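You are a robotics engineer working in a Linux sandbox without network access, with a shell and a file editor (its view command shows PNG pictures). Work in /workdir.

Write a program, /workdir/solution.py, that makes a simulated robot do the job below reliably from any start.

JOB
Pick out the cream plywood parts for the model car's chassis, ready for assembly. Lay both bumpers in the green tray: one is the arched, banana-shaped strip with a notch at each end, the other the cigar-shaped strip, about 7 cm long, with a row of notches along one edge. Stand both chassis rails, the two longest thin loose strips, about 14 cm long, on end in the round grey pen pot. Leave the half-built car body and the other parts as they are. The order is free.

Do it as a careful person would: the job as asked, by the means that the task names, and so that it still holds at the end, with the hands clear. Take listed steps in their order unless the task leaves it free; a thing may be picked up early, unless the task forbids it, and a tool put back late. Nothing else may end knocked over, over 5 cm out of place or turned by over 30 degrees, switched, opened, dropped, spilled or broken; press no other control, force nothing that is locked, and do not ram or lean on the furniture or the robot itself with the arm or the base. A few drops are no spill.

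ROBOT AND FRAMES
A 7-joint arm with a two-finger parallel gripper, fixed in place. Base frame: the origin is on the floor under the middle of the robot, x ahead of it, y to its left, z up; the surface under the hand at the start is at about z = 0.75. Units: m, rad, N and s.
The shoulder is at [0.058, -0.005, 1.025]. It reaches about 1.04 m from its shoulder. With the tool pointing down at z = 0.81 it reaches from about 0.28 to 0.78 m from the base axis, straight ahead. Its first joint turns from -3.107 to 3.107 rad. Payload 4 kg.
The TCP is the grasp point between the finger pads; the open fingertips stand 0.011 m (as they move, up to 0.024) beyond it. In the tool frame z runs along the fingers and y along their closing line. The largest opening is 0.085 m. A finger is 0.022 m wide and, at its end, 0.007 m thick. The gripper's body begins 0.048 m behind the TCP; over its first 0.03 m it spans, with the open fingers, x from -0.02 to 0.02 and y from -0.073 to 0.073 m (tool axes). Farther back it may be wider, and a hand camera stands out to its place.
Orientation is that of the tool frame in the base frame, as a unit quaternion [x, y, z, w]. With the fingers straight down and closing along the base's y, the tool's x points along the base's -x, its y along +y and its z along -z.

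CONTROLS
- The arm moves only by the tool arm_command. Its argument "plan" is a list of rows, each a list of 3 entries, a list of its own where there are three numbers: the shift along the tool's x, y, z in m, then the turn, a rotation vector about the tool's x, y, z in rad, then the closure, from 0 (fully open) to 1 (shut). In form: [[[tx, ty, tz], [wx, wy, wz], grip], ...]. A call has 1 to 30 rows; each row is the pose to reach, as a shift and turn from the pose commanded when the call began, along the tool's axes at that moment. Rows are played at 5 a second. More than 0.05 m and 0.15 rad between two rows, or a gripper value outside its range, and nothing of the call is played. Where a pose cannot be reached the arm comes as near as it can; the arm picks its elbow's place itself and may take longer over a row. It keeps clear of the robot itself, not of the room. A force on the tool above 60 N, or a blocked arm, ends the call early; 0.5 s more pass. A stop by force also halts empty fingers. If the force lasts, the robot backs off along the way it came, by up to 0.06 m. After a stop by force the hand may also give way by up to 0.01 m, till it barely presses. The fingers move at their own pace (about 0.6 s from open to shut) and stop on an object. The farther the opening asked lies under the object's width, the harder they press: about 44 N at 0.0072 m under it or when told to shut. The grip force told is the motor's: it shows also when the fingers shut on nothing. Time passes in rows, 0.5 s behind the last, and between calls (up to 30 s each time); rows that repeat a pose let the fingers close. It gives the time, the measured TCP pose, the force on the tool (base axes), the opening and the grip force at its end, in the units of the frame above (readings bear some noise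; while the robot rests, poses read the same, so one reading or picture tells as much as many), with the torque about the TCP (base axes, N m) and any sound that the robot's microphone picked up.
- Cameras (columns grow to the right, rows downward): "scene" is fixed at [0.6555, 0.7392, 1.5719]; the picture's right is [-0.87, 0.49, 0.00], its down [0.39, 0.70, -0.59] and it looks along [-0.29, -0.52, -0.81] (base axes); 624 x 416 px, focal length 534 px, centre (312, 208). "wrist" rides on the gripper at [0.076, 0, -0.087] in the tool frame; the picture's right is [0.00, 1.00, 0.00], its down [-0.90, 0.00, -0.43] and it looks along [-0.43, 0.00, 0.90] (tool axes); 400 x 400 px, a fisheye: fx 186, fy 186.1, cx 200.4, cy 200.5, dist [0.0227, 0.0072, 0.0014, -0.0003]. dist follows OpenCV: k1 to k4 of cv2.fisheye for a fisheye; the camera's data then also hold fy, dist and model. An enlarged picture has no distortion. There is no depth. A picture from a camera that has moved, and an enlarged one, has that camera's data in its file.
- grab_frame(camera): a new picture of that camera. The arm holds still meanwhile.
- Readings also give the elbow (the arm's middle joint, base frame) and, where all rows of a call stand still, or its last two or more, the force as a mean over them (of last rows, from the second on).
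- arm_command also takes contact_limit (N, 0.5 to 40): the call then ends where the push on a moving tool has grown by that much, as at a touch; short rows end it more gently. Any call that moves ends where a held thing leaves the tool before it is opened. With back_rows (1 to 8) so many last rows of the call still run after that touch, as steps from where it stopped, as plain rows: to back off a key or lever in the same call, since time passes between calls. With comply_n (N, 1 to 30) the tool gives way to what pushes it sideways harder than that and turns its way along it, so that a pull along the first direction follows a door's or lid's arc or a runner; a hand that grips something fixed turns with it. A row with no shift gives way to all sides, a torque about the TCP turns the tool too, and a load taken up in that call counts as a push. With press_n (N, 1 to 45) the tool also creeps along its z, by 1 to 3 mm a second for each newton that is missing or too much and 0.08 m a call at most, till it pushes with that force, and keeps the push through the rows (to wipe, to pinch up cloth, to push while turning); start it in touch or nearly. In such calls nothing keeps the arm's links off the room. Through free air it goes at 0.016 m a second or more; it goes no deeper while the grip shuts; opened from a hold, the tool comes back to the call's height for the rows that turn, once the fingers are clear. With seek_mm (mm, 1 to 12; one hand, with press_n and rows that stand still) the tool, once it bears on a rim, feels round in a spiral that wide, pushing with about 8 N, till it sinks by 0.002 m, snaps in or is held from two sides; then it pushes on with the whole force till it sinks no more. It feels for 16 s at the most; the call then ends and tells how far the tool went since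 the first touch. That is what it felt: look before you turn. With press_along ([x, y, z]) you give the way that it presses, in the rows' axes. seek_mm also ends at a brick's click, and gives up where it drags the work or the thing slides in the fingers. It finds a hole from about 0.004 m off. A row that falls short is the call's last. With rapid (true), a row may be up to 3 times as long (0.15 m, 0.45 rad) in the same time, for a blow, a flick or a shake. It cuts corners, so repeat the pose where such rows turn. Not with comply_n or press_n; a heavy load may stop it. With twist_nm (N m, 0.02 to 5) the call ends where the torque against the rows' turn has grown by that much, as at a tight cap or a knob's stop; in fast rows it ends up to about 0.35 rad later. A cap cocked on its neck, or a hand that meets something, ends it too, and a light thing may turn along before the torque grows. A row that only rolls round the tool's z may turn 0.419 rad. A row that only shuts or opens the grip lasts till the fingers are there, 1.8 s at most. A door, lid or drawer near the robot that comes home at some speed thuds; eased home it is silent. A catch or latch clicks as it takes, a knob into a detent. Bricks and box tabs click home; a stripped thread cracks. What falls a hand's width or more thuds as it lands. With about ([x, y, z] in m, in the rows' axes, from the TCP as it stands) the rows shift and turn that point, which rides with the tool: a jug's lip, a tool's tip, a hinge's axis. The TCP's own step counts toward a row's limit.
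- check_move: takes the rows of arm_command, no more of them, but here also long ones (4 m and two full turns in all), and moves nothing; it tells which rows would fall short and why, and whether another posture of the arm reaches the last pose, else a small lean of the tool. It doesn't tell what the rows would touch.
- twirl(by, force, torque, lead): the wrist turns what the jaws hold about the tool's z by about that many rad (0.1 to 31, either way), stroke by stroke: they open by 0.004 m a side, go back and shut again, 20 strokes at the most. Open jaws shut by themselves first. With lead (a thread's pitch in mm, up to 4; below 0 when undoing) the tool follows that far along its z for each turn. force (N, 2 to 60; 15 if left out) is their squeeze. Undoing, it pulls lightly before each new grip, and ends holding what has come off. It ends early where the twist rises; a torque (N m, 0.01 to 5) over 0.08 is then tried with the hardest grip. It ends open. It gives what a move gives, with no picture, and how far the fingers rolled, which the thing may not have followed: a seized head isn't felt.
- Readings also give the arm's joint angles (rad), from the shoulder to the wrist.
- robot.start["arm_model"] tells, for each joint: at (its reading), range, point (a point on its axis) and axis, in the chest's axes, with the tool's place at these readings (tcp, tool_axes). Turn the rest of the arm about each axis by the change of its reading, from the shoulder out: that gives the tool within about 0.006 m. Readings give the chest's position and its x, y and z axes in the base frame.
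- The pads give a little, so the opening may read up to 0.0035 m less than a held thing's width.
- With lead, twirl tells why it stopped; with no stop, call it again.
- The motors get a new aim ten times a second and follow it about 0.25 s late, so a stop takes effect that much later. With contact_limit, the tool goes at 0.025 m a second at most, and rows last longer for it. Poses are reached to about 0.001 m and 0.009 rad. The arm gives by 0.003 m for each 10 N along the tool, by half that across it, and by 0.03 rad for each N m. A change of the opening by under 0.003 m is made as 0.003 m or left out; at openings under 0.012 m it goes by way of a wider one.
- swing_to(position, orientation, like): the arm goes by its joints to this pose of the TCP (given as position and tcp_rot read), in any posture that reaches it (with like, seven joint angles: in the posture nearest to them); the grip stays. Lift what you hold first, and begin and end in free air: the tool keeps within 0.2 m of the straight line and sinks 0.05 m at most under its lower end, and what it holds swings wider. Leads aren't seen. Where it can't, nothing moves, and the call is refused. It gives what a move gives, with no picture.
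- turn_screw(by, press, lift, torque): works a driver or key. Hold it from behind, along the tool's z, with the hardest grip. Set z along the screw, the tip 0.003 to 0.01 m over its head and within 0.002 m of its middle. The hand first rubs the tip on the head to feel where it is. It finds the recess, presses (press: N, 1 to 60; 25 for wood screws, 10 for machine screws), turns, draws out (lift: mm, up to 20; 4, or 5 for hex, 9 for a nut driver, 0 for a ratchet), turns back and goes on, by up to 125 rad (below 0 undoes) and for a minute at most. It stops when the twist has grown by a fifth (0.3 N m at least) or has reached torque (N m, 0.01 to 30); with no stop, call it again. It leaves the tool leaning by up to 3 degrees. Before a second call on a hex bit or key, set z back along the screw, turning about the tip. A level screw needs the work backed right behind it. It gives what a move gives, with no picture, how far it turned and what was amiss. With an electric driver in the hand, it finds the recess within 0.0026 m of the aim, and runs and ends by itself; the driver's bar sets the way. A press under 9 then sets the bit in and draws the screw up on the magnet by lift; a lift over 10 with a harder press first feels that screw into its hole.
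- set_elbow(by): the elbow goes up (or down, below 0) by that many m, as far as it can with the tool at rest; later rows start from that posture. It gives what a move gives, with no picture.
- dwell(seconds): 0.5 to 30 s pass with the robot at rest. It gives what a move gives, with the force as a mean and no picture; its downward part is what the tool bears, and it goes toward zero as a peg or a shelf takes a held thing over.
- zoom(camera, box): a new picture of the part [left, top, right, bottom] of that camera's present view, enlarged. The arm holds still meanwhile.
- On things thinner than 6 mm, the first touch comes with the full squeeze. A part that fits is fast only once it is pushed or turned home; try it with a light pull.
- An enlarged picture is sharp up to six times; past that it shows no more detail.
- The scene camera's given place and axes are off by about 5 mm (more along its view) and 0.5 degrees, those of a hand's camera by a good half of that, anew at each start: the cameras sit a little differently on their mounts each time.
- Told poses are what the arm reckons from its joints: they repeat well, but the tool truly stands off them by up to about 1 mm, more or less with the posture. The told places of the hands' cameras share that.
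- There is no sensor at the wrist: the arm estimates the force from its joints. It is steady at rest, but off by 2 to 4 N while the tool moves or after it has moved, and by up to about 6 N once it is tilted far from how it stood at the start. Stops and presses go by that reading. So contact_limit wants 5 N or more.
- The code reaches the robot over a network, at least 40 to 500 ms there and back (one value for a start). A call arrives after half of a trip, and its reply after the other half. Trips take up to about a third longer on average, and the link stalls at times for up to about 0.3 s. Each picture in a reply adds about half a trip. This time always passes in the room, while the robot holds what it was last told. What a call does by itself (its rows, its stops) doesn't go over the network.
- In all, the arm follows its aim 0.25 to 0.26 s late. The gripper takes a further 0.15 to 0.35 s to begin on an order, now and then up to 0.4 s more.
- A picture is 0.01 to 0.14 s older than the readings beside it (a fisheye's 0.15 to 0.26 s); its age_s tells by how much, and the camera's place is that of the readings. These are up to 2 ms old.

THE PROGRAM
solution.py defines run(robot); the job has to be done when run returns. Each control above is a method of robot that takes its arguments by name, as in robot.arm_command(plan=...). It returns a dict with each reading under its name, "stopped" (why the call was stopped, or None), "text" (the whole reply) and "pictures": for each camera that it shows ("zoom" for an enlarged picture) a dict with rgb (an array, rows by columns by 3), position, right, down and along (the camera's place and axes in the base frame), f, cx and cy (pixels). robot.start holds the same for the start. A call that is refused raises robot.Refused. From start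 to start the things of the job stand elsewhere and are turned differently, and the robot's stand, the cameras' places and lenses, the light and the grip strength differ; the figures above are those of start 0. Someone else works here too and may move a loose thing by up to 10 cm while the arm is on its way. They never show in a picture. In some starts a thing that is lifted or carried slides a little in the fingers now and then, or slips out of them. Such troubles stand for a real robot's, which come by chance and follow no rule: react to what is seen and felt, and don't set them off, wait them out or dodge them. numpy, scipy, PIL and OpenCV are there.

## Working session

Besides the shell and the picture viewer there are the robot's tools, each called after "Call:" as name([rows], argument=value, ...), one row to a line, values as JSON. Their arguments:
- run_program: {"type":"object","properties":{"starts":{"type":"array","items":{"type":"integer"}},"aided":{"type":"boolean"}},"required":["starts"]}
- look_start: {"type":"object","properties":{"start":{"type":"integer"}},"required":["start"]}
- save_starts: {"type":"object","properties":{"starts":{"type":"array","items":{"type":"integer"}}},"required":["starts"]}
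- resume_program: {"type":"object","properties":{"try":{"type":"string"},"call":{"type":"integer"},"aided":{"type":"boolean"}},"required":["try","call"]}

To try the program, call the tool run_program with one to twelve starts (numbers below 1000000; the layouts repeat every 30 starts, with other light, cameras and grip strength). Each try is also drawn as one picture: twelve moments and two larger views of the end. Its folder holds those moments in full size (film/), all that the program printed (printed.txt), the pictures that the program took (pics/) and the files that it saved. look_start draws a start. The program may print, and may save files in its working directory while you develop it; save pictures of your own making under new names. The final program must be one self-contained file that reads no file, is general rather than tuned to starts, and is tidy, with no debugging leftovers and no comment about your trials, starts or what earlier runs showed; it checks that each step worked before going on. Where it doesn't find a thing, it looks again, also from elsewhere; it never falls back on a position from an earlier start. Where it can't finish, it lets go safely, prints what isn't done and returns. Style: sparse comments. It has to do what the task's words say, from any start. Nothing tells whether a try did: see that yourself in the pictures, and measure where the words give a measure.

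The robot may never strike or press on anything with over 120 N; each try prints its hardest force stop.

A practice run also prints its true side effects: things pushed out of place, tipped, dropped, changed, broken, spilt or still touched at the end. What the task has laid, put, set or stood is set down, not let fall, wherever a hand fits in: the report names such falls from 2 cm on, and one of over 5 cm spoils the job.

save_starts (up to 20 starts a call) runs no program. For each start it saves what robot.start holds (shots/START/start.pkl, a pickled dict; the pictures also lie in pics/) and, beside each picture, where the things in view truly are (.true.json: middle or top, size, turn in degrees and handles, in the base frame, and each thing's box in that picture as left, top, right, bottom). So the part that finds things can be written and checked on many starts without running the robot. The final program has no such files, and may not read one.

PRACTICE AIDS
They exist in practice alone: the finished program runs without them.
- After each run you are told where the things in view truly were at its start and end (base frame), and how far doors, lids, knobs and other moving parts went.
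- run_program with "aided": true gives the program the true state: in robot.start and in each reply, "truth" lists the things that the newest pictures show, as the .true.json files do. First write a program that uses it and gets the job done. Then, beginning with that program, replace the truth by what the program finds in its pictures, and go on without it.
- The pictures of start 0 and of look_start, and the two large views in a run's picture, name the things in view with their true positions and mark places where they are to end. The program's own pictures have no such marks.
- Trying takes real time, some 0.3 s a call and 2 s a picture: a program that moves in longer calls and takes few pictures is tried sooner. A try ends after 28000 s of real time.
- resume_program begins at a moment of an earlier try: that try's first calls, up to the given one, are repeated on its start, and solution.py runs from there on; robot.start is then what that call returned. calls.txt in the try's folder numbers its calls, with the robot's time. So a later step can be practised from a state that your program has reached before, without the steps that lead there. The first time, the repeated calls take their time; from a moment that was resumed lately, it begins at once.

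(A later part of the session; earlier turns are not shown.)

```bash
cd /workdir && cat src/a_head.py src/c_arm.py
```

```text
"""Lay the model car's two bumpers in the green tray and stand its two rails in the pen pot."""
from dataclasses import dataclass, replace
from functools import lru_cache
from itertools import product

import cv2
import numpy as np
from scipy import ndimage
from scipy.optimize import linprog, minimize
from scipy.spatial.distance import cdist
from scipy.spatial.transform import Rotation

TABLE = 0.75
PLY = 0.003
FACE = TABLE + PLY
TRAY_HALF = np.array([0.065, 0.045])
TRAY_WALL = 0.003
TRAY_FLOOR = TABLE + 0.0015
TRAY_TOP = TABLE + 0.016
POT_RADIUS = 0.04
POT_FLOOR = TABLE + 0.003
POT_TOP = TABLE + 0.098
CLUTTER_TOP = TABLE + 0.085
REACH = 0.95
FULL_GAP = 0.085
FIRM = 6.0
PAD_HALF = 0.011
PAD_THICK = 0.007
UP = np.array([0.0, 0.0, 1.0])

# Outlines of the plywood parts: x, y in mm about the middle of the bounding box.
RAIL_OUTLINE = [
    68.5, -6.5, 39.2, -6.5, 39.2, 0.5, 35.8, 0.5, 35.8, -6.5, -52.9, -6.5, -52.9, 0.6, -56.3, 0.6,
    -56.3, -6.5, -66.6, -6.5, -68.5, -1.6, -67.2, 2.4, -65.2, 4.7, -62.8, 5.9, -58.4, 6.5,
    -50.7, 6.5, -45.6, 5.9, -40.7, 4.2, -30.3, 3.5, -30.3, -1.5, -26.9, -1.5, -26.9, 3.5,
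    -24.4, 3.5, -19.1, 1.6, 8.2, 1.6, 9.3, 3.5, 10.8, 3.5, 10.8, -1.5, 14.2, -1.5, 14.2, 3.5,
    21.5, 3.5, 27.5, 5.8, 31.1, 6.4, 41.7, 6.5, 47.7, 5.7, 55.8, 3.6, 68.5, 3.5, 68.5, 0.2,
    63.4, 0.2, 63.4, -3.2, 68.5, -3.2]
CIGAR_OUTLINE = [
    -35.6, -3.0, -35.5, 4.7, -26.5, 6.5, -16.9, 7.6, 2.8, 8.3, 21.2, 6.9, 34.3, 4.5, 35.6, -4.3,
    31.6, -5.3, 31.6, -1.4, 28.2, -1.4, 28.2, -5.9, 14.5, -7.8, 14.5, -3.5, 11.1, -3.5,
    11.1, -8.0, -4.6, -8.3, -11.0, -7.8, -11.0, -3.1, -14.4, -3.1, -14.4, -7.4, -27.6, -4.7,
    -27.6, 0.3, -31.0, 0.3, -31.0, -3.9]
BANANA_OUTLINE = [
    31.5, -10.5, 28.7, -10.5, 28.7, -5.2, 25.4, -5.2, 25.4, -10.5, 20.7, -10.5, 20.4, -8.8,
    19.3, -7.8, 15.5, -6.0, 8.3, -4.6, 0.2, -4.0, -8.1, -4.3, -14.6, -5.5, -19.0, -7.6,
    -20.4, -10.5, -24.2, -10.5, -24.2, -5.3, -27.6, -5.3, -27.6, -10.5, -31.5, -10.5,
    -31.1, -2.3, -30.4, 1.0, -28.0, 4.8, -25.5, 6.8, -21.9, 8.3, -14.2, 9.6, -2.9, 10.5,
    8.0, 10.5, 17.5, 9.8, 25.2, 8.1, 29.0, 5.4, 30.7, 1.1]


# ---------------------------------------------------------------- geometry

def unit(v):
    return v / np.linalg.norm(v, axis=-1, keepdims=True)


def wrap(angle):
    return (angle + np.pi) % (2 * np.pi) - np.pi


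def heading(yaw):
    return np.array([np.cos(yaw), np.sin(yaw), 0.0])


def turn(vector):
    return cv2.Rodrigues(np.asarray(vector, float))[0]


def turn_of(matrix):
    return Rotation.from_matrix(matrix).as_rotvec()


def at_height(xy, z):
    xy = np.asarray(xy, float)[..., :2]
    return np.concatenate([xy, np.full(xy.shape[:-1] + (1,), z)], -1)


def circle(count):
    a = np.arange(count) * 2 * np.pi / count
    return np.stack([np.cos(a), np.sin(a), 0 * a], 1)


def ramp(x, zero, one):
    return np.clip((x - zero) / (one - zero), 0, 1)


def polish(score, start, steps):
    """The nearest maximum of a score: (parameters, value)."""
    start, steps = np.asarray(start, float), np.asarray(steps, float)
    n = len(start)
    best = minimize(lambda v: -score(start + v * steps), np.zeros(n), method="Nelder-Mead",
                    options={"initial_simplex": np.vstack([np.zeros(n), np.eye(n)]),
                             "xatol": 0.03, "fatol": 1e-4, "maxfev": 90 * n})
    return start + best.x * steps, -best.fun


def peaks(score, count, spacing):
    """The (row, column) of the highest places of a map, some way apart."""
    score = score.astype(np.float32)
    for _ in range(count):
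        row, col = np.unravel_index(np.argmax(score), score.shape)
        yield row, col
        cv2.circle(score, (int(col), int(row)), int(spacing), -9, -1)


class Shape:
    """A flat part's outline, with probe points on both sides of it."""

    def __init__(self, name, outline):
        self.name = name
        corners = np.array(outline, np.float32).reshape(-1, 2)
        self.corners = corners.astype(float) / 1000
        self.length = np.ptp(self.corners[:, 0])
        sides = np.roll(self.corners, -1, 0) - self.corners
        counts = (np.linalg.norm(sides, axis=1) / 0.001).astype(int) + 1
        self.edge = np.vstack([a + side * (np.arange(n)[:, None] + 0.5) / n
                               for a, side, n in zip(self.corners, sides, counts)])
        outward = np.sign(cv2.contourArea(corners, oriented=True)) * unit(sides)[:, ::-1] * [1, -1]
        self.normals = np.repeat(outward, counts, 0)
        low, high = corners.min(0) - 4, corners.max(0) + 4
        grid = np.array(list(product(np.arange(low[0], high[0], 0.73),
                                     np.arange(low[1], high[1], 0.47))))
        self.depth = np.array([cv2.pointPolygonTest(corners, tuple(p), True) for p in grid]) / 1000
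        self.probes = grid / 1000


RAIL = Shape("chassis rail", RAIL_OUTLINE)
CIGAR = Shape("cigar-shaped bumper", CIGAR_OUTLINE)
BANANA = Shape("banana-shaped bumper", BANANA_OUTLINE)


@dataclass
class Part:
    """A shape in space; the columns of axes run along it, across it and off its upper face."""
    shape: Shape
    centre: np.ndarray
    axes: np.ndarray
    score: float = 0.0

    @property
    def yaw(self):
        return np.arctan2(self.axes[1, 0], self.axes[0, 0])

    @property
    def raised(self):
        return self.centre[2] > FACE + 0.001

    @property
    def sloping(self):
        return self.axes[2, 2] < 0.999

    def points(self, local):
        return self.centre + local @ self.axes[:, :2].T

    def outline(self):
        return self.points(self.shape.edge)

    def ends(self):
        return self.points(np.array([[-0.5, 0], [0.5, 0]]) * self.shape.length)

    def foot(self):
        return min(self.ends(), key=lambda end: end[2])

    def surroundings(self, share):
        return self.outline() + share * (self.outline() - self.centre)

    def moved(self, rotation, shift):
        return replace(self, centre=rotation @ self.centre + shift, axes=rotation @ self.axes)


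def lying(shape, centre, yaw, mirror, score=0.0):
    axes = np.column_stack([heading(yaw), mirror * heading(yaw + np.pi / 2), UP])
    return Part(shape, centre, axes, score)


@dataclass
class Tray:
    centre: np.ndarray
    yaw: float

    def points(self, local, z):
        return at_height(self.centre, z) + at_height(local, 0) @ turn(self.yaw * UP).T

    def room(self, points):
        """How far points lie inside the walls."""
        local = (at_height(points, 0) - at_height(self.centre, 0)) @ turn(self.yaw * UP)
        return (TRAY_HALF - TRAY_WALL - np.abs(local[..., :2])).min(-1)

    @staticmethod
    def corners(grown=0.0):
        return (TRAY_HALF + grown) * np.array([[1, 1], [-1, 1], [-1, -1], [1, -1]])

    def walls(self):
        corners = self.corners()
        ring = np.vstack([np.linspace(a, b, 40) for a, b in zip(corners, np.roll(corners, 1, 0))])
        inner = ring * (1 - TRAY_WALL / TRAY_HALF)
        return np.vstack([self.points(r, z) for r in (ring, inner)
                          for z in (TABLE + 0.008, TRAY_TOP)])


class Grid:
    """A raster over the table: columns along x, rows along y."""

    def __init__(self, low, high, step):
        self.low, self.step = np.asarray(low, float)[:2], step
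        size = np.maximum(np.ceil((np.asarray(high)[:2] - self.low) / step).astype(int), 8)
        self.xy = self.low + step * np.stack(np.meshgrid(np.arange(size[0]), np.arange(size[1])), -1)
        self.shape = self.xy.shape[:2]

    @classmethod
    def around(cls, centre, half, step):
        return cls(centre[:2] - half, centre[:2] + half, step)

    def fill(self, polygon):
        mask = np.zeros(self.shape, np.uint8)
        cells = np.round((polygon[:, :2] - self.low) / self.step).astype(np.int32)
        return cv2.fillPoly(mask, [cells], 1) > 0


# ---------------------------------------------------------------- arm

class Mishap(Exception):
    """A step did not go as planned."""


@dataclass
class Pose:
    """A TCP pose: tool x heads along yaw (not wrapped), tilt swings the fingers that way."""
    p: np.ndarray
    yaw: float
    tilt: float = 0.0
    lean: float = 0.0

    @property
    def R(self):
        return turn(self.yaw * UP) @ turn([self.lean, 0, 0]) @ turn([0, -self.tilt, 0]) * [1, -1, -1]

    @classmethod
    def of(cls, p, R):
        yaw, lean, tilt = Rotation.from_matrix(R * [1, -1, -1]).as_euler("ZXY")
        return cls(np.array(p, float), yaw, -tilt, lean)

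    def shifted(self, by):
        return replace(self, p=self.p + by)

    def unwound(self, roll=0.0):
        """The same pose, with the yaw that leaves the last joint nearest to a given roll."""
        ahead = np.arctan2(self.p[1], self.p[0]) + roll
        return replace(self, yaw=ahead + wrap(self.yaw - ahead))

    def carry(self, part):
        """A part given in the tool frame, in the base frame."""
        return part.moved(self.R, self.p)

    def take(self, part):
        return part.moved(self.R.T, -self.R.T @ self.p)


def between(poses, step, swing):
    """Poses along straight legs, at most step and swing apart; the first is left out."""
    path = []
    for a, b in zip(poses, poses[1:]):
        u, v = (np.r_[pose.p, pose.yaw, pose.tilt, pose.lean] for pose in (a, b))
        count = max(np.linalg.norm(v[:3] - u[:3]) / step, np.linalg.norm(v[3:] - u[3:]) / swing, 1)
        path += [Pose(w[:3], *w[3:]) for w in np.linspace(u, v, int(np.ceil(count)) + 1)[1:]]
    return path


def tip_length(gap):
    """How far the fingertips stand beyond the TCP; they swing on links as they close."""
    return np.sqrt(0.0575 ** 2 - (gap / 2 - 0.0055) ** 2) - 0.033


def tip_corners(gap):
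    y = gap / 2 + PAD_THICK
    return np.array(list(product((-PAD_HALF, PAD_HALF), (-y, y), [tip_length(gap)])))


def box_distance(points, low, high):
    out = np.maximum(low - points, points - high)
    return np.linalg.norm(np.maximum(out, 0), axis=-1) + np.minimum(out.max(-1), 0)


def hand_boxes(gap):
    """The +y half of the hand as boxes in the tool frame, from the pad back to the wrist."""
    tip, y = tip_length(gap), gap / 2
    return np.array([
        [[-PAD_HALF, y, tip - 0.038], [PAD_HALF, y + PAD_THICK, tip]],
        [[-PAD_HALF, y, tip - 0.045], [PAD_HALF, y + 0.013, tip - 0.007]],
        [[-0.015, 0, tip - 0.055], [0.015, y + 0.026, tip - 0.036]],
        [[-0.019, 0, -0.047], [0.019, y + 0.041, -0.028]],
        [[-0.020, 0, -0.100], [0.020, min(y + 0.055, 0.075), -0.047]],
        [[-0.055, 0, -0.122], [0.098, 0.018, -0.081]],
        [[-0.038, 0, -0.330], [0.038, 0.038, -0.098]],
        [[0.030, 0, -0.175], [0.078, 0.047, -0.133]]])


def clearance(pose, gap, obstacles, load=None):
    """The distance, up to 0.03 m, from the hand and what it holds to a cloud of points."""
    boxes, tip = hand_boxes(gap), tip_length(gap)
    local = (obstacles - pose.p) @ pose.R
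    local = local[(np.abs(local[:, 1]) < 0.105) & (np.abs(local[:, 0] - 0.03) < 0.15)]
    folded = np.column_stack([local[:, 0], np.abs(local[:, 1]), local[:, 2]])
    least = box_distance(folded[folded[:, 2] < tip + 0.03, None], boxes[:, 0], boxes[:, 1]).min(initial=0.03)
    if load is not None:
        half = load.shape.corners.max(0)
        inside = box_distance((local - load.centre) @ load.axes, np.r_[-half, -PLY], np.r_[half, 0])
        least = min(least, inside.min(initial=0.03))
    return least


class Kinematics:
    def __init__(self, start):
        model = start["arm_model"]
        chest, origin = np.array(start["chest axes"]).T, np.array(start["chest position"])
        self.zero = np.array(model["at"])
        self.low, self.high = np.array(model["range"]).T
        self.points = np.array(model["point"]) @ chest.T + origin
        self.axes = unit(np.array(model["axis"]) @ chest.T)
        self.tcp = chest @ model["tcp"] + origin
        self.tool = Rotation.from_matrix(chest @ np.array(model["tool_axes"]).T).as_matrix()

    def forward(self, q):
        R, t, points, axes = np.eye(3), np.zeros(3), [], []
        for point, axis, angle in zip(self.points, self.axes, q - self.zero):
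            points.append(R @ point + t)
            axes.append(R @ axis)
            R = R @ turn(axis * angle)
            t = points[-1] - R @ point
        return R @ self.tcp + t, R @ self.tool, np.array(points), np.array(axes)

    def solve(self, pose, q):
        """Joint angles near q that reach a pose, or None."""
        goal = pose.R
        for _ in range(30):
            p, R, points, axes = self.forward(q)
            error = np.r_[pose.p - p, 0.3 * cv2.Rodrigues(goal @ R.T)[0].ravel()]
            if np.linalg.norm(error) < 5e-4:
                return q
            J = np.vstack([np.cross(axes, p - points).T, 0.3 * axes.T])
            change = J.T @ np.linalg.solve(J @ J.T + 1e-4 * np.eye(6), error)
            q = np.clip(q + change * min(1, 0.4 / np.abs(change).max()), self.low + 0.03, self.high - 0.03)
        return None

    def in_reach(self, pose):
        shoulder, elbow, wrist = self.points[[1, 3, 5]]
        span = np.linalg.norm(pose.p - pose.R[:, 2] * np.linalg.norm(self.tcp - wrist) - shoulder)
        return 0.24 < span < np.linalg.norm(elbow - shoulder) + np.linalg.norm(wrist - elbow) - 0.003

    def drawn_in(self, pose):
        """The pose, moved towards the base as far as it takes to reach it."""
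        poses = (pose.shifted(-by * unit(at_height(pose.p, 0))) for by in np.arange(0, 0.3, 0.01))
        return next(filter(self.in_reach, poses), pose)

    def way(self, start, goal):
        """Poses on the line from start to goal, drawn in where that is out of reach."""
        return [self.drawn_in(pose) for pose in [start] + between([start, goal], 0.12, 0.4)]

    def upright(self, pose):
        """The elbow-up posture at a pose whose tool points about down."""
        ahead = np.arctan2(pose.p[1], pose.p[0] - self.points[0, 0])
        return self.solve(pose, np.array([ahead, 0.5, 0, 1.6, 0, 1.0, pose.yaw - ahead]))

    def strain(self, q):
        """A cost for joints near their ends, a stretched wrist or an elbow swung out."""
        room = np.minimum(q - self.low, self.high - q)
        return (ramp(room, 0.3, 0.03) ** 2).sum() + ramp(q[5], 0.45, 0.05) ** 2 + 0.5 * q[2] ** 2

    def trace(self, q, poses):
        """Follow legs between poses: the last posture (None if out of reach) and the worst strain."""
        worst = 0.0
        for pose in between(poses, 0.08, 0.3):
            q = self.solve(pose, q)
            if q is None:
                return None, np.inf
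            worst = max(worst, self.strain(q))
        return q, worst


class Arm:
    def __init__(self, robot):
        self.robot, self.kinematics = robot, Kinematics(robot.start)
        self.closure, self.load = 0.0, None
        self.read(robot.start)
        self.pose = self.measured

    def read(self, reply):
        self.q = np.array(reply["joint angles"])
        self.gap, self.squeeze = reply["finger_gap"], reply["grasp_force"]
        tool = Rotation.from_quat(reply["tcp_rot"]).as_matrix()
        self.measured = Pose.of(reply["position"], tool).unwound(self.q[6])

    def settle(self):
        self.read(self.robot.dwell(seconds=0.8))

    def rows(self, path):
        R, rows, last = self.pose.R, [], np.zeros(3)
        for pose in path:
            spin = turn_of(R.T @ pose.R)
            if np.linalg.norm(spin - last) > np.pi:
                spin -= 2 * np.pi * unit(spin)
            rows.append([((pose.p - self.pose.p) @ R).tolist(), spin.tolist(), self.closure])
            last = spin
        return rows

    def can_follow(self, poses):
        path = between([self.pose] + poses, 0.3, 0.7)
        path = path[::-(len(path) // 31 + 1)][::-1]
        try:
            return not self.robot.check_move(plan=self.rows(path)).get("would fall short")
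        except self.robot.Refused:
            return True

    def play(self, path, **limits):
        """Returns why the rows were stopped, if they were."""
        reply = self.robot.arm_command(plan=self.rows(path), **limits)
        self.read(reply)
        stopped = reply["stopped"]
        self.pose = self.measured if stopped or "out of reach" in reply["text"] else path[-1]
        if self.load is not None:
            if self.gap < 0.005 or "left the tool" in (stopped or ""):
                self.load = None
                raise Mishap("the part slipped out of the fingers")
            if self.squeeze < FIRM and self.closure < 1:
                self.grip(0)
        return stopped

    def go(self, *poses, step=0.035):
        path = between([self.pose, *poses], step, 0.1)
        for k in range(0, len(path), 30):
            leg = path[k:k + 30]
            stopped = self.play(leg)
            off, askew = self.measured.p - leg[-1].p, turn_of(self.measured.R.T @ leg[-1].R)
            if stopped or np.linalg.norm(off) > 0.005 or np.linalg.norm(askew) > 0.04:
                self.pose = self.measured
                raise Mishap(stopped or "the arm fell short")

    def rise(self, height):
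        """Go straight up as far as the arm reaches, then up and inwards."""
        if self.pose.p[2] < height - 0.001:
            top = replace(self.pose, p=at_height(self.pose.p, height))
            straight = list(filter(self.kinematics.in_reach, between([self.pose, top], 0.01, 1)))
            self.go(*straight[-1:], self.kinematics.drawn_in(top))

    def touch(self, goal, early, late):
        """Feel straight down to a pose, slowly from early above it to late under it.

        Returns how far above the pose the touch came, or None.
        """
        for height, step, limit in ((early, 0.005, 10), (-late, 0.001, 5)):
            path = between([self.pose, goal.shifted(height * UP)], step, 0.1)
            for k in range(0, len(path), 30):
                if self.play(path[k:k + 30], contact_limit=limit):
                    self.pose = replace(goal, p=at_height(goal.p, self.measured.p[2]))
                    return self.measured.p[2] - goal.p[2]
        return None

    def grip(self, gap):
        self.closure = float(np.clip(1 - gap / FULL_GAP, 0, 1))
        self.play([self.pose])

    def release(self, gap):
        self.load = None
        self.grip(gap)
        if self.gap < gap - 0.003:
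            self.grip(gap)

    def swing(self, pose):
        """Go by the joints to the upright posture at a pose; False if that can't be done."""
        q = self.kinematics.upright(pose)
        if q is None:
            return False
        try:
            reply = self.robot.swing_to(position=pose.p.tolist(), like=q.tolist(),
                                        orientation=Rotation.from_matrix(pose.R).as_quat().tolist())
        except self.robot.Refused:
            return False
        self.read(reply)
        self.pose = self.measured if reply["stopped"] else pose.unwound(self.q[6])
        return not reply["stopped"]
```

```bash
cd /workdir && sed -n 294,496p src/d_job.py; cat dev/ed.py
```

```text
        arm, kinematics = self.arm, self.arm.kinematics
        ahead = np.arctan2(spot[1], spot[0])
        radius = np.clip(np.hypot(*spot[:2]) - 0.076, 0.33, 0.7)
        height = LOOK_HEIGHT
        if arm.load is not None:
            height += max(np.linalg.norm(arm.load.ends(), axis=1).max() - 0.05, 0)
        pose = kinematics.drawn_in(Pose(at_height(radius * heading(ahead), height), ahead))
        arm.rise(height)
        twisted = abs(arm.q[2]) > 0.7 or abs(arm.q[4]) > 1.7
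        blocked = kinematics.trace(arm.q, kinematics.way(arm.pose, pose))[0] is None
        if arm.load is None and (twisted or blocked):
            arm.rise(height + 0.05)
            arm.swing(kinematics.drawn_in(pose.shifted(0.05 * UP)))
        arm.go(*kinematics.way(arm.pose, pose)[1:])

    def look_at(self, spot):
        self.go_over(spot)
        if not self.calibrated and self.arm.load is None:
            self.calibrate()
        return self.glance()

    def look_past(self, spot, aside):
        return self.look_at(at_height(spot, 0) + aside * np.cross(UP, unit(at_height(spot, 0))))

    def look_round(self, part):
        """Where something tall may be near a part, see from both sides how much room there is."""
        if np.linalg.norm(self.clutter()[:, :2] - part.centre[:2], axis=1).min(initial=1) < 0.1:
            for aside in (0.1, -0.1):
                self.look_past(part.centre, aside)
            self.go_over(part.centre)

    def places(self, thing):
        """Where to look: where it was seen last, where the scene camera has it now, then everywhere."""
        yield from self.leads[thing][:1]
        self.go_over(self.home.p)
        self.arm.rise(self.home.p[2])
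        self.survey()
        yield from list(self.leads[thing])
        ring = [r * heading(a) for r, step in ((0.42, 0.6), (0.68, 0.33)) for a in np.arange(-2, 2, step)]
        yield from sorted((p for p in ring if self.inland(p) > 0), key=lambda p: np.arctan2(p[1], p[0]))

    def locate(self, name):
        """Find the pot or the tray and look at it from above."""
        for spot in self.places(name):
            self.look_at(spot)
            if name in self.fresh:
                if np.linalg.norm(self.leads[name][0] - spot[:2]) > 0.04:
                    self.look_at(self.leads[name][0])
                return
        raise Mishap(f"the {name} was not found")

    def inspect(self, shape, spot):
        """A close-up of a spot: the part if it lies there, and the view."""
        view = self.close_up(at_height(spot, FACE) + (shape.length / 2 + 0.028) * circle(16))
        part = recognise(view, shape, Grid.around(spot, shape.length / 2 + 0.04, 0.001))
        return part and propped(view, part, self.tray), view

    def hints(self, shape, spot):
        """Places round a spot that deserve a close look."""
        grid = Grid.around(spot, 0.24, 0.002)
        seen = find_parts(self.look_at(spot), shape, grid, 5, self.workspace(grid))
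        hints = [part.centre for part in seen[:2] if part.score > 0.7]
        yield from hints
        if all(np.linalg.norm(hint[:2] - spot[:2]) > 0.02 for hint in hints):
            yield spot
        view = self.zoom(at_height(spot, FACE) + 0.17 * circle(16))
        part = find_overlying(view, shape, Grid.around(spot, 0.18, 0.001))
        if part.score > 0.6:
            yield part.centre

    def find(self, shape):
        """Find a loose part and look at it from above: the part (or None) and the view."""
        for spot in self.places(shape):
            for hint in self.hints(shape, spot):
                part, view = self.inspect(shape, hint)
                if part and np.linalg.norm(part.centre[:2] - spot[:2]) > 0.05:
                    self.look_at(part.centre)
                    part, view = self.inspect(shape, part.centre)
                    if not part:
                        self.go_over(spot)
                if part:
                    others = [p for p in self.leads[shape] if np.linalg.norm(p - part.centre) > 0.035]
                    self.leads[shape] = [part.centre] + others
                    self.carve(view, part)
                    return part, view
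        return None, None

    def confirm(self, part):
        """The part as seen from just above it, or None if it isn't there."""
        view = self.close_up(part.surroundings(0.3))
        for fit, z in ((fit_lying, FACE), (fit_overlying, FACE + PLY)):
            seen = fit(view, part)
            if seen.score > SURE - 0.05:
                return at_level(view, seen, part.centre[2]) if part.sloping else settled(view, seen, z)
        return None

    def check_load(self):
        """See how the part sits in the fingers now."""
        arm = self.arm
        part, normal = arm.measured.carry(arm.load), arm.measured.R @ arm.load.axes[:, 2]
        tips = [[0, side * arm.gap / 2, tip_length(arm.gap)] for side in (-1, 1)]
        pads = arm.measured.p + tips @ arm.measured.R.T
        pads -= np.outer((pads - part.centre) @ normal, normal)
        seen = fit_held(self.zoom(part.surroundings(0.35)), part, pads)
        if seen.score > 0.65:
            arm.load = arm.measured.take(seen)

    def check_tray(self):
        """See which bumpers lie in the tray."""
        self.locate("tray")
        view = self.zoom(at_height(self.tray.centre, FACE) + 0.08 * circle(16))
        frame, before, self.laid, self.snags = self.frame("tray"), self.laid, {}, []
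        for shape in (CIGAR, BANANA):
            part = recognise(view, shape, Grid.around(self.tray.centre, 0.09, 0.001))
            if part:
                self.leads[shape] = [part.centre]
                if self.in_tray(part):
                    self.laid[shape] = frame.take(at_level(view, part, TRAY_FLOOR + PLY))
            elif shape in before and filled(view, frame.carry(before[shape])):
                self.laid[shape] = before[shape]

    def in_tray(self, part):
        return self.tray.room(part.outline()).min() > -0.002

    def in_pot(self, foot):
        """See whether the pot is still round a held rail's foot: its floor hides the blue table."""
        view = self.glance()
        floor = np.vstack([at_height(self.pot, POT_FLOOR) + r * circle(24) for r in (0.014, 0.021, 0.028)])
        blue = (view.sample(view.neutral, floor) < 0.5) & view.sees(floor)
        return blue.mean() < 0.2 and np.linalg.norm(foot[:2] - self.pot) < POT_RADIUS - 0.003

    def count_standing(self, expected):
        """See how many rails stand in the pot, from up to three places."""
        self.locate("pot")
        best = []
        for aside in (0, 0.07, -0.07):
            if aside:
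                self.look_past(self.pot, aside)
            view = self.zoom(at_height(self.pot, POT_TOP + 0.04) + 0.065 * circle(16))
            best = max(best, find_standing(view, self.pot), key=len)
            if len(best) >= expected:
                self.standing = best
                break
        return len(best)

    def clutter(self):
        """Points round the space that has not been seen to be free, the pot aside."""
        shell = self.solid & ~ndimage.binary_erosion(self.solid)
        shell[:, ::2, ::2] = shell[:, 1::2, 1::2] = False
        level, row, col = np.nonzero(shell)
        cloud = np.column_stack([self.grid.xy[row, col], self.levels[level]])
        return cloud[np.linalg.norm(cloud[:, :2] - self.pot, axis=1) > POT_RADIUS + 0.008]

    def obstacles(self, with_pot=True):
        """Points on all that stands higher than a flat part."""
        clouds = [self.clutter(), self.tray.walls()]
        if with_pot:
            clouds += [at_height(self.pot, z) + POT_RADIUS * circle(48)
                       for z in np.linspace(FACE, POT_TOP, 14)]
            clouds += [at_height(self.pot, POT_TOP) + r * circle(24) for r in (0.01, 0.02, 0.03)]
            clouds += [np.linspace(low, top, 30) for foot, top in self.standing
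                       for low in (foot, at_height(top, FACE))]
        return np.vstack(clouds)

    def berth(self):
        """Points some way round the pot, which may have been nudged since the last look."""
        return np.vstack([at_height(self.pot, z) + 0.06 * circle(32) for z in np.linspace(FACE, POT_TOP, 9)])

    def contents(self):
        """Points on what lies in the tray, and on places in it where something was in the way."""
        outlines = [self.frame("tray").carry(part).outline() for part in self.laid.values()]
        return np.vstack(outlines + self.snags + [np.zeros((0, 3))])


# ---------------------------------------------------------------- the job

class Job:
    def __init__(self, robot):
        self.robot, self.arm = robot, Arm(robot)
        self.bench = Bench(robot, self.arm)
        self.stood, self.origin = 0, None

    def skim(self, start, goal, obstacles):
        """The way from start to above or below goal, each leg as low as the obstacles allow."""
        arm = self.arm
        base = min(start.p[2], goal.p[2])

        def lifted(pose, z):
            return arm.kinematics.drawn_in(replace(pose, p=at_height(pose.p, z)))

        def clear(leg, z):
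            return all(pose.carry(arm.load).foot()[2] > TABLE + 0.02
                       and clearance(pose, arm.gap, obstacles, arm.load) > 0.011
                       for pose in between([lifted(end, z) for end in leg], 0.012, 0.08))

        stops = [start] + between([start, replace(goal, p=at_height(goal.p, start.p[2]))], 0.06, 0.4)
        levels = base + np.arange(0, 0.25, 0.0125)
        heights = [next((z for z in levels if clear(leg, z)), levels[-1]) for leg in zip(stops, stops[1:])]
        heights = np.maximum([start.p[2]] + heights, heights + heights[-1:])
        return [lifted(stop, z) for stop, z in zip(stops, heights)]

    def route(self, goal):
        """A way to a pose that keeps the load low, over the table and wide of the pot."""
A,B,C,D='src/a_head.py','src/b_vision.py','src/c_arm.py','src/d_job.py'
def sub(path, old, new, count=1):
    s=open(path).read()
    assert s.count(old)>=1,(path,old)
    assert count!=1 or s.count(old)==1,(path,old,s.count(old))
    open(path,'w').write(s.replace(old,new))
def block(path, start, end, new):
    s=open(path).read()
    assert s.count(start)==1,(start,s.count(start))
    a=s.index(start); b=s.index(end,a+1)
    open(path,'w').write(s[:a]+new+s[b:])
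```

```bash
cd /workdir && cat src/b_vision.py
```

```text
# ---------------------------------------------------------------- vision

SURE = 0.78
PAD_SEEN_SHORT = np.array([0.002, 0.0, 0.0011])  # from the pads' visible tips to where they touch


class View:
    """A picture, its camera, and how much each pixel looks like each material."""

    def __init__(self, picture, shift=0.0, tool=None):
        self.camera, self.tool = picture, tool
        self.eye = np.array(picture["position"], float) + shift
        self.axes = np.array([picture["right"], picture["down"], picture["along"]], float)
        self.rgb = np.asarray(picture["rgb"], np.float32)[..., :3]
        self.hidden = np.zeros(self.rgb.shape[:2], np.uint8)
        red, green, blue = cv2.split(cv2.GaussianBlur(self.rgb, (0, 0), 0.6) + 1)
        self.blue = (red < 0.55 * blue) & (green < 0.9 * blue) & (blue > 75)
        red0, green0, blue0 = self.table_colour()
        lit = (red - red0) / np.maximum(blue0 - red0, 30)
        self.cream = ramp(lit, 0.2, 0.7) * ramp(blue / red, 0.45, 0.6)
        self.green = ramp(green / np.maximum(red, blue), 1.05, 1.25) * ramp(green, 10, 25)
        self.neutral = ramp(red / blue, 0.4, 0.8) * ramp(red / blue, 1.5, 1.25) * (1 - self.green)
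        self.grey = self.neutral * ramp(green / green0, 0.35, 0.55) * ramp(green / green0, 1.65, 1.35)
        self.bare = ((red / blue < red0 / blue0 + 0.2) & (green < 0.95 * blue)
                     & (blue > 0.45 * blue0)).astype(np.float32)

    def table_colour(self):
        """The blue top's colour near each pixel: the reference for light and colour cast."""
        height, width = self.blue.shape
        weight = self.blue.astype(np.float32)
        stack = cv2.resize(np.dstack([self.rgb * weight[..., None], weight]),
                           (width // 8, height // 8), interpolation=cv2.INTER_AREA)
        stack = (cv2.GaussianBlur(stack, (0, 0), 2) + 0.02 * cv2.GaussianBlur(stack, (0, 0), 8)
                 + 1e-4 * np.float32([40, 120, 200, 1]))
        return cv2.split(cv2.resize(stack[..., :3] / stack[..., 3:], (width, height)) + 1)

    def pixels(self, points):
        c = self.camera
        x, y, z = np.moveaxis((points - self.eye) @ self.axes.T, -1, 0)
        if c.get("model") == "fisheye":
            r = np.hypot(x, y) + 1e-9
            t = np.arctan2(r, z)
            scale = t * np.polyval(list(c["dist"][::-1]) + [1], t * t) / r
            ahead = t < 1.1
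        else:
            scale, ahead = 1 / np.maximum(z, 1e-3), z > 1e-3
        uv = np.stack([c["cx"] + c["f"] * x * scale, c["cy"] + c.get("fy", c["f"]) * y * scale], -1)
        return np.where(ahead[..., None], uv, -1e4).astype(np.float32)

    def sample(self, layer, points):
        uv = self.pixels(points).reshape(-1, 2) - 0.5
        block = np.resize(uv, (len(uv) // 256 + 1, 256, 2))
        values = cv2.remap(layer, block, None, cv2.INTER_LINEAR).reshape(-1, *layer.shape[2:])
        return values[:len(uv)].reshape(points.shape[:-1] + layer.shape[2:])

    def top(self, layer, grid, z):
        return self.sample(layer, at_height(grid.xy, z))

    def sees(self, points):
        """Whether points are in the picture and, for the wrist camera, short of the fingers."""
        uv = self.pixels(points)
        seen = np.all((uv > 1) & (uv < np.array(self.blue.shape[::-1]) - 1), -1)
        if self.tool is not None:
            ray = (points - self.eye) @ self.tool
            seen &= ray[..., 0] > -0.56 * ray[..., 2]
        return seen & (self.sample(self.hidden, points) == 0)

    def hide(self, corners):
        """Count what lies behind a convex body as unseen."""
        hull = cv2.convexHull(self.pixels(corners).astype(np.int32))
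        cv2.fillPoly(self.hidden, [hull], 1)
        cv2.polylines(self.hidden, [hull], True, 1, 5)

    def hide_floor(self):
        """Count what lies beyond the table's edge as unseen."""
        top = ndimage.binary_opening(self.blue | (self.green > 0.5), iterations=2)
        if top.any():
            hull = cv2.convexHull(np.argwhere(top)[:, ::-1].astype(np.int32))
            self.hidden |= cv2.fillPoly(np.ones_like(self.hidden), [hull], 0)

    def grain(self, point):
        """The size of a pixel at a point."""
        return np.linalg.norm(point - self.eye) / self.camera["f"]

    def onto(self, points, z):
        """Where the rays through points meet a level plane."""
        ray = points - self.eye
        return self.eye + ray * ((z - self.eye[2]) / np.minimum(ray[..., 2:], -1e-3))


def table_outline(views):
    grid = Grid.around(np.zeros(2), 1.3, 0.005)
    blue = np.any([v.top(v.blue.astype(np.float32), grid, TABLE) > 0.5 for v in views], 0)
    labels, count = ndimage.label(ndimage.binary_opening(blue, iterations=2))
    if not count:
        return REACH * circle(24)[:, :2]
    main = labels == np.argmax(np.bincount(labels.ravel())[1:]) + 1
    return cv2.convexHull(grid.xy[main].astype(np.float32))[:, 0].astype(float)


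def probe(view, part, band):
    """The creaminess, and the depth inside the part, of the probes in view near its outline."""
    near = np.abs(part.shape.depth) < band
    points = part.points(part.shape.probes[near])
    shown = view.sample(view.hidden, points) == 0
    shown |= shown.mean() < 0.5
    return view.sample(view.cream, points[shown]), part.shape.depth[near][shown]


def contrast(view, part, band):
    """1 where the picture is cream just inside the part's outline and not just outside it."""
    cream, depth = probe(view, part, band)
    return cream[depth > 0].mean() - cream[depth <= 0].mean()


def filled(view, part):
    """Whether the picture is cream all over a part's place, as where another lies across it."""
    return view.sample(view.cream, part.points(part.shape.probes[part.shape.depth > 0.002])).mean() > 0.8


def likeness(view, part):
    """The correlation of the picture with the part's outline, blurred as the camera would."""
    blur = 0.0003 + 0.9 * view.grain(part.centre)
    cream, depth = probe(view, part, min(0.0015 + 2 * blur, 0.004))
    return np.corrcoef(cream, np.tanh(depth / blur))[0, 1] if cream.std() > 0.05 else 0.0


def relief(view, part, band):
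    """1 where a dark side or a shadow runs all round a cream part's outline."""
    edge, step = part.shape.edge, band / 2 * part.shape.normals
    inner, rim, outer = (np.log(view.sample(view.rgb, part.points(edge + k * step))[:, 0] + 10)
                         for k in (-1, 0.5, 1))
    fall = np.clip((inner - np.minimum(rim, outer)) / 0.12, -1, 1)
    fall *= view.sample(view.cream, part.points(edge - step))
    shown = view.sees(part.points(edge))
    return fall[shown].sum() / max(shown.sum(), 0.6 * len(edge))


def refine(view, part, measure, bands):
    """Refine a level part's place and turn, and its height by its apparent size."""
    def posed(v):
        centre = view.onto(part.centre + [v[0], v[1], 0], part.centre[2] + v[3])
        return replace(part, centre=centre, axes=turn(v[2] * UP) @ part.axes)

    def score(v):
        return measure(view, posed(v), band) - 150 * v[3] ** 2

    v = np.zeros(4)
    slides = np.array([np.r_[part.axes[:2, :2] @ offset, 0, 0]
                       for offset in product(np.arange(-0.008, 0.009, 0.002), (-0.003, 0, 0.003))])
    for band in bands:
        v, _ = polish(score, max(v + slides, key=score),
                      [band / 3, band / 3, 0.6 * band / part.shape.length, 0.002])
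    return posed(v)


def fit_lying(view, part):
    best = refine(view, part, contrast, (0.004, max(0.0015, 2 * view.grain(part.centre))))
    return replace(best, score=likeness(view, best))


def fit_overlying(view, part):
    best = refine(view, part, relief, (0.004, 0.002))
    return replace(best, score=relief(view, best, 0.002) - 0.08)


def correlate(layer, grid, offsets, weights):
    """At each cell of a grid, the weighted sum of a layer's values at some offsets."""
    cells = np.round(offsets / grid.step).astype(int)
    half = np.abs(cells).max()
    kernel = np.zeros((2 * half + 1, 2 * half + 1), np.float32)
    np.add.at(kernel, tuple(cells.T[::-1] + half), weights)
    return cv2.filter2D(layer, -1, kernel, borderType=cv2.BORDER_CONSTANT)


def find_parts(view, shape, grid, count, allowed=None):
    """The best places of a shape lying within a grid, best first."""
    cream = view.top(view.cream, grid, FACE)
    inside, ring = shape.depth > 0, (shape.depth < 0) & (shape.depth > -0.004)
    weight = inside / inside.sum() - ring / ring.sum()
    best, best_yaw = np.full(grid.shape, -9, np.float32), np.zeros(grid.shape)
    for yaw in np.arange(0, 2 * np.pi, 0.005 / shape.length):
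        score = correlate(cream, grid, shape.probes @ turn(yaw * UP)[:2, :2].T, weight)
        best_yaw[score > best] = yaw
        best = np.maximum(best, score)
    if allowed is not None:
        best[~allowed] = -9
    found = []
    for cell in peaks(best, count, 0.4 * shape.length / grid.step):
        if best[cell] > 0.3:
            centre = at_height(grid.xy[cell], FACE)
            fits = [fit_lying(view, lying(shape, centre, best_yaw[cell] + flip, mirror))
                    for flip, mirror in ((0, 1), (0, -1), (np.pi, 1), (np.pi, -1))]
            found.append(max(fits, key=lambda p: p.score))
    return sorted(found, key=lambda p: -p.score)


def find_overlying(view, shape, grid):
    """The best place of a shape that lies on other pale things and shows only by its relief."""
    z = FACE + PLY
    red = cv2.GaussianBlur(np.log(view.top(view.rgb, grid, z)[..., 0] + 10), (0, 0), 0.8)
    slopes = np.array(np.gradient(red)[::-1])
    slopes *= view.sees(at_height(grid.xy, z)) / (np.hypot(*slopes) + 0.03)
    found = []
    for yaw, mirror in product(np.arange(0, 2 * np.pi, 0.003 / shape.length), (1, -1)):
        axes = lying(shape, None, yaw, mirror).axes[:2, :2]
        score = sum(correlate(slope, grid, shape.edge @ axes.T, -weights)
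                    for slope, weights in zip(slopes, axes @ shape.normals.T))
        cell = np.unravel_index(np.argmax(score), score.shape)
        found.append(lying(shape, at_height(grid.xy[cell], z), yaw, mirror, score[cell]))
    found.sort(key=lambda p: -p.score)
    return max((fit_overlying(view, part) for part in found[:6]), key=lambda p: p.score)


def at_level(view, part, z):
    """The part moved along the line of sight to a height."""
    return replace(part, centre=view.onto(part.centre, z))


def settled(view, part, z):
    """The part with its face at a likely height, unless it clearly lies higher."""
    return part if part.centre[2] > FACE + 0.007 else at_level(view, part, z)


def propped(view, part, tray):
    """The part sloping as it must where it reaches over the tray's wall: as low as it can rest."""
    level, body = part, part.shape.probes[part.shape.depth > 0]
    for _ in range(3):
        points = part.points(body)
        room = tray.room(points)
        if room.max() < 0.002 or room.min() > -TRAY_WALL - 0.002:
            break
        bed = np.select([room > 0, room > -TRAY_WALL], [TRAY_FLOOR, TRAY_TOP], TABLE)
        terms = at_height(points - part.centre, 1)
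        *slope, height = linprog(terms.mean(0), -terms, -bed, bounds=[(-0.5, 0.5)] * 2 + [(0, 2)]).x
        tip = turn([np.arctan(slope[1]), -np.arctan(slope[0]), 0])
        part = at_level(view, replace(level, axes=tip @ level.axes), height + PLY)
    return part


def recognise(view, shape, grid):
    """The part of a shape that surely lies within a grid, or None."""
    parts = find_parts(view, shape, grid, 2)
    if parts and parts[0].score > SURE:
        return settled(view, parts[0], FACE)
    part = find_overlying(view, shape, grid)
    return settled(view, part, FACE + PLY) if part.score > SURE else None


def litter(view, part):
    """Points on the flat things round a part."""
    grid = Grid.around(part.centre, part.shape.length / 2 + 0.03, 0.001)
    z = part.centre[2]
    taken = (view.top(np.maximum(view.bare, view.green), grid, z) < 0.5) & view.sees(at_height(grid.xy, z))
    own = ndimage.binary_dilation(grid.fill(part.outline()), iterations=3)
    taken = ndimage.binary_opening(taken & ~own & (view.top(view.cream, grid, z) > 0.4))
    taken[::2, ::2] = taken[1::2, 1::2] = False
    return at_height(grid.xy[taken], z - 0.001)


def sharpness(view, part, span, pads):
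    """How well a part's outline, away from the fingers, runs along edges of a pale thing."""
    edge, step = part.shape.edge, span * part.shape.normals
    inner, outer = (view.sample(view.rgb, part.points(edge + k * step)) + 10 for k in (-1, 1))
    jump = ramp(np.abs(inner - outer).sum(1) / (inner + outer).sum(1), 0.01, 0.1)
    pale = ramp(inner[:, 0] / inner[:, 2], 0.6, 0.8) * ramp(inner[:, 1], 50, 80)
    free = np.linalg.norm(part.outline() - pads[:, None], axis=-1).min(0) > 0.014
    return np.mean((jump * pale)[free])


def fit_held(view, part, pads):
    """The pose of a part between two pads: it may have slid, or swung about their axis."""
    pivot, axis, normal = pads.mean(0), unit(pads[1] - pads[0]), part.axes[:, 2]
    way = np.cross(axis, normal)

    def posed(v):
        rotation = turn(v[1] * axis) @ turn(v[3] * normal)
        slid = replace(part, centre=part.centre + v[0] * way + v[2] * axis)
        return slid.moved(rotation, pivot - rotation @ pivot)

    def score(v, span):
        return sharpness(view, posed(v), span, pads) - 0.05 * abs(v[1]) - abs(v[0])

    fits = []
    for skews in ([-0.03, 0, 0.03], [-0.12, -0.09, -0.06, 0.06, 0.09, 0.12]):
        starts = product(np.arange(-0.024, 0.025, 0.003), np.arange(-0.9, 0.91, 0.075), [0], skews)
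        for v in [np.zeros(4)] + sorted(starts, key=lambda v: -score(v, 0.0016))[:4]:
            for span in (0.0016, 0.0008):
                v, value = polish(lambda v: score(v, span), v, [span, 0.03, span / 2, 0.012])
            fits.append((value, v))
        if max(fit[0] for fit in fits) > 0.8:
            break
    value, v = max(fits, key=lambda fit: fit[0])
    return replace(posed(v), score=value)


def camera_offset(wide, narrow, gaps, tcp):
    """The wrist camera's offset on its mount, from its view of the pads at two openings."""
    change = np.abs(wide.rgb - narrow.rgb).sum(-1) / (wide.rgb.sum(-1) + narrow.rgb.sum(-1) + 60)
    change = ramp(cv2.GaussianBlur(change, (0, 0), 0.7), 0.04, 0.16)
    inside, outside = [], []
    for gap, side, depth in product(gaps, (1, -1), (0.0003, 0.0008, 0.0016)):
        tip, y = tip_length(gap), gap / 2
        edges = [([PAD_HALF, y + 0.001, tip], [PAD_HALF, y + 0.005, tip], [0.7, 0, 0.7], 10),
                 ([0.008, y, tip], [-0.008, y, tip], [0, -1, 0], 8),
                 ([-PAD_HALF, y, tip - 0.004], [-PAD_HALF, y, tip - 0.012], [0, -1, 0], 4)]
        for a, b, out, count in edges:
            line, step = np.linspace(a, b, count), depth * np.array(out)
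            inside.append((line - step) * [1, side, 1])
            outside.append((line + step) * [1, side, 1])
    inside, outside = np.vstack(inside), np.vstack(outside)

    def score(offset):
        a, b = (wide.sample(change, tcp + (points - offset) @ wide.tool.T) for points in (inside, outside))
        return a.mean() - b.mean()

    steps = np.arange(-0.009, 0.0091, 0.0015)
    start = max(product(steps, repeat=3), key=lambda v: score(np.array(v)))
    offset, value = polish(score, start, [0.0007] * 3)
    return offset - PAD_SEEN_SHORT, value


def tray_layers(view, patch):
    """Green speaks for the tray and bare table against it; whatever hides it says nothing."""
    green = view.top(view.green, patch, TRAY_TOP) > 0.5
    return green, (view.top(view.bare * (1 - view.hidden), patch, TRAY_TOP) > 0.5) & ~green


def silhouette(view, patch, tray, grown):
    corners = tray.corners(grown)
    points = np.vstack([tray.points(corners, TRAY_TOP), view.onto(tray.points(corners, TABLE), TRAY_TOP)])
    return patch.fill(cv2.convexHull(points[:, :2].astype(np.float32))[:, 0])


def tray_shows(view, tray, share):
    """Whether a picture bears out a tray's place, with a share of it green.

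    Its outer walls may mirror the table, so only bare table within its rim counts against it.
    """
    patch = Grid.around(tray.centre, 0.13, 0.001)
    green, bare = tray_layers(view, patch)
    core = patch.fill(tray.points(tray.corners(-0.003), TRAY_TOP))
    fringe = silhouette(view, patch, tray, 0.011) & ~silhouette(view, patch, tray, 0.003)
    return bare[core].mean() < 0.03 and green[fringe].mean() < 0.07 and green[core].mean() > share


def find_tray(view, grid, allowed):
    green = (view.top(view.green, grid, TRAY_TOP - 0.008) > 0.5) & allowed
    labels, count = ndimage.label(ndimage.binary_closing(green, iterations=2))
    sizes = np.bincount(labels.ravel())[1:] * grid.step ** 2
    if not count or sizes.max() < 0.003:
        return None
    (x, y), (a, b), angle = cv2.minAreaRect(grid.xy[labels == np.argmax(sizes) + 1].astype(np.float32))
    patch = Grid.around(np.array([x, y]), 0.13, 0.001)
    green, bare = tray_layers(view, patch)

    def score(v):
        masks = (silhouette(view, patch, Tray(v[:2], v[2]), grown) for grown in (-0.002, 0, 0.002))
        return sum(green[mask].sum() - bare[mask].sum() for mask in masks) / 3e4

    yaw = np.radians(angle) + (np.pi / 2 if b > a else 0)
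    v, _ = max((polish(score, [x, y, yaw + k * np.pi / 2], [0.006, 0.006, 0.08]) for k in (0, 1)),
               key=lambda result: result[1])
    tray = Tray(v[:2], v[2])
    return tray if tray_shows(view, tray, 0.35) else None


def pot_likeness(view, xy):
    """Evidence for the pot at xy: a grey floor with an edge, and a rim that stands out."""
    ring = circle(48)

    def across(points):
        """Outward directions, square to the line of sight."""
        normal = unit(np.cross(np.cross(UP, ring), points - view.eye))
        return normal * np.sign((normal * ring).sum(1, keepdims=True))

    def mean(values, points):
        seen = view.sees(points)
        return values[seen].sum() / max(seen.sum(), 0.7 * len(seen))

    base = at_height(xy, POT_FLOOR)
    disc = np.vstack([base + r * ring for r in (0.012, 0.024, 0.033)])
    floor = mean(view.sample(view.grey, disc), disc)
    foot = base + (POT_RADIUS - 0.001) * ring
    rim = at_height(xy, POT_TOP - 0.003) + (POT_RADIUS - 0.001) * ring
    edge = ridge = 0.0
    for span in (0.004, 0.008):
        step = span * across(foot)
        edge += mean(view.sample(view.grey, foot - step) - view.sample(view.grey, foot + step), foot) / 2
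        step = (span + 0.002) * across(rim)
        inner, middle, outer = (view.sample(view.rgb, rim + k * step) for k in (-1, 0, 1))
        jump = np.minimum(np.abs(middle - inner).sum(1), np.abs(middle - outer).sum(1))
        ridge += mean(ramp(jump / (middle.sum(1) + 30), 0.02, 0.2) * view.sample(view.neutral, rim), rim) / 2
    return floor * (edge + 2 * ridge)


def find_pot(view, grid, allowed):
    """The likeliest place of the pot, and its score."""
    r = np.hypot(*np.mgrid[-0.055:0.0551:grid.step, -0.055:0.0551:grid.step])
    disc, ring = r < 0.037, (r > 0.043) & (r < 0.055)
    kernel = (disc / disc.sum() - 0.7 * ring / ring.sum()).astype(np.float32)
    grey = view.top(view.grey, grid, POT_FLOOR) * view.sees(at_height(grid.xy, POT_FLOOR))
    score = cv2.filter2D(grey.astype(np.float32), -1, kernel, borderType=cv2.BORDER_CONSTANT)
    score[~allowed] = -9
    shifts = 0.004 * np.array(list(product(range(-3, 4), repeat=2)))
    fits = []
    for cell in peaks(score, 3, 0.03 / grid.step):
        if score[cell] > 0.15:
            start = max(grid.xy[cell] + shifts, key=lambda xy: pot_likeness(view, xy))
            fits.append(polish(lambda xy: pot_likeness(view, xy), start, [0.002, 0.002]))
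    return max(fits, key=lambda fit: fit[1], default=(np.zeros(2), 0.0))


def find_standing(view, pot):
    """Rails that lean in the pot, seen from above, each as its (foot, top)."""
    feet = Grid.around(pot, 0.036, 0.004).xy.reshape(-1, 2)
    feet = at_height(feet[np.linalg.norm(feet - pot[:2], axis=1) < 0.036], POT_FLOOR)
    rests = at_height(pot, POT_TOP) + (POT_RADIUS - 0.005) * circle(72)
    feet, rests = np.repeat(feet, len(rests), 0), np.tile(rests, (len(feet), 1))
    ways = unit(rests - feet)
    lines = feet[:, None] + ways[:, None] * np.linspace(0.02, RAIL.length - 0.006, 20)[:, None]
    side = 0.011 * unit(np.cross(ways, rests - view.eye))[:, None]
    grain = view.grain(rests[0])
    red, _, blue = cv2.split(cv2.GaussianBlur(view.rgb, (0, 0), 0.0012 / grain) + 1)
    bright, warm = (layer / np.percentile(view.sample(layer, feet[::72]), 35)
                    for layer in (red, red / blue))
    # Plywood is brighter or warmer than the pot's floor, and less blue than what lies round that.
    inner = np.maximum(ramp(bright, 1.2, 1.45) * ramp(warm, 0.8, 0.9),
                       ramp(warm, 1.12, 1.25) * ramp(bright, 0.5, 0.8))
    outer = np.maximum(inner, ramp(warm, 0.85, 1.0))
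    outside = np.linalg.norm(view.onto(lines, POT_FLOOR)[..., :2] - pot, axis=-1) > POT_RADIUS + 0.008
    middle, left, right = (np.where(outside, view.sample(outer, points), view.sample(inner, points))
                           for points in (lines, lines - side, lines + side))
    steps = np.linalg.norm(np.gradient(view.pixels(lines), axis=1), axis=-1) * grain
    evidence = (middle * (1 - 0.45 * (left + right)) - 0.3) * steps * np.where(outside, 1, 0.6)
    found = []
    while len(found) < 2 and evidence.sum(1).max() > 0.0105:
        best = np.argmax(evidence.sum(1))
        found.append((feet[best], feet[best] + RAIL.length * ways[best]))
        ends = view.pixels(np.array(found[-1])).astype(int)
        taken = cv2.line(np.zeros_like(red), tuple(ends[0]), tuple(ends[1]), 1, int(0.024 / grain))
        evidence[(view.sample(taken, lines) > 0.5) & (evidence > 0)] = 0
    return found
```

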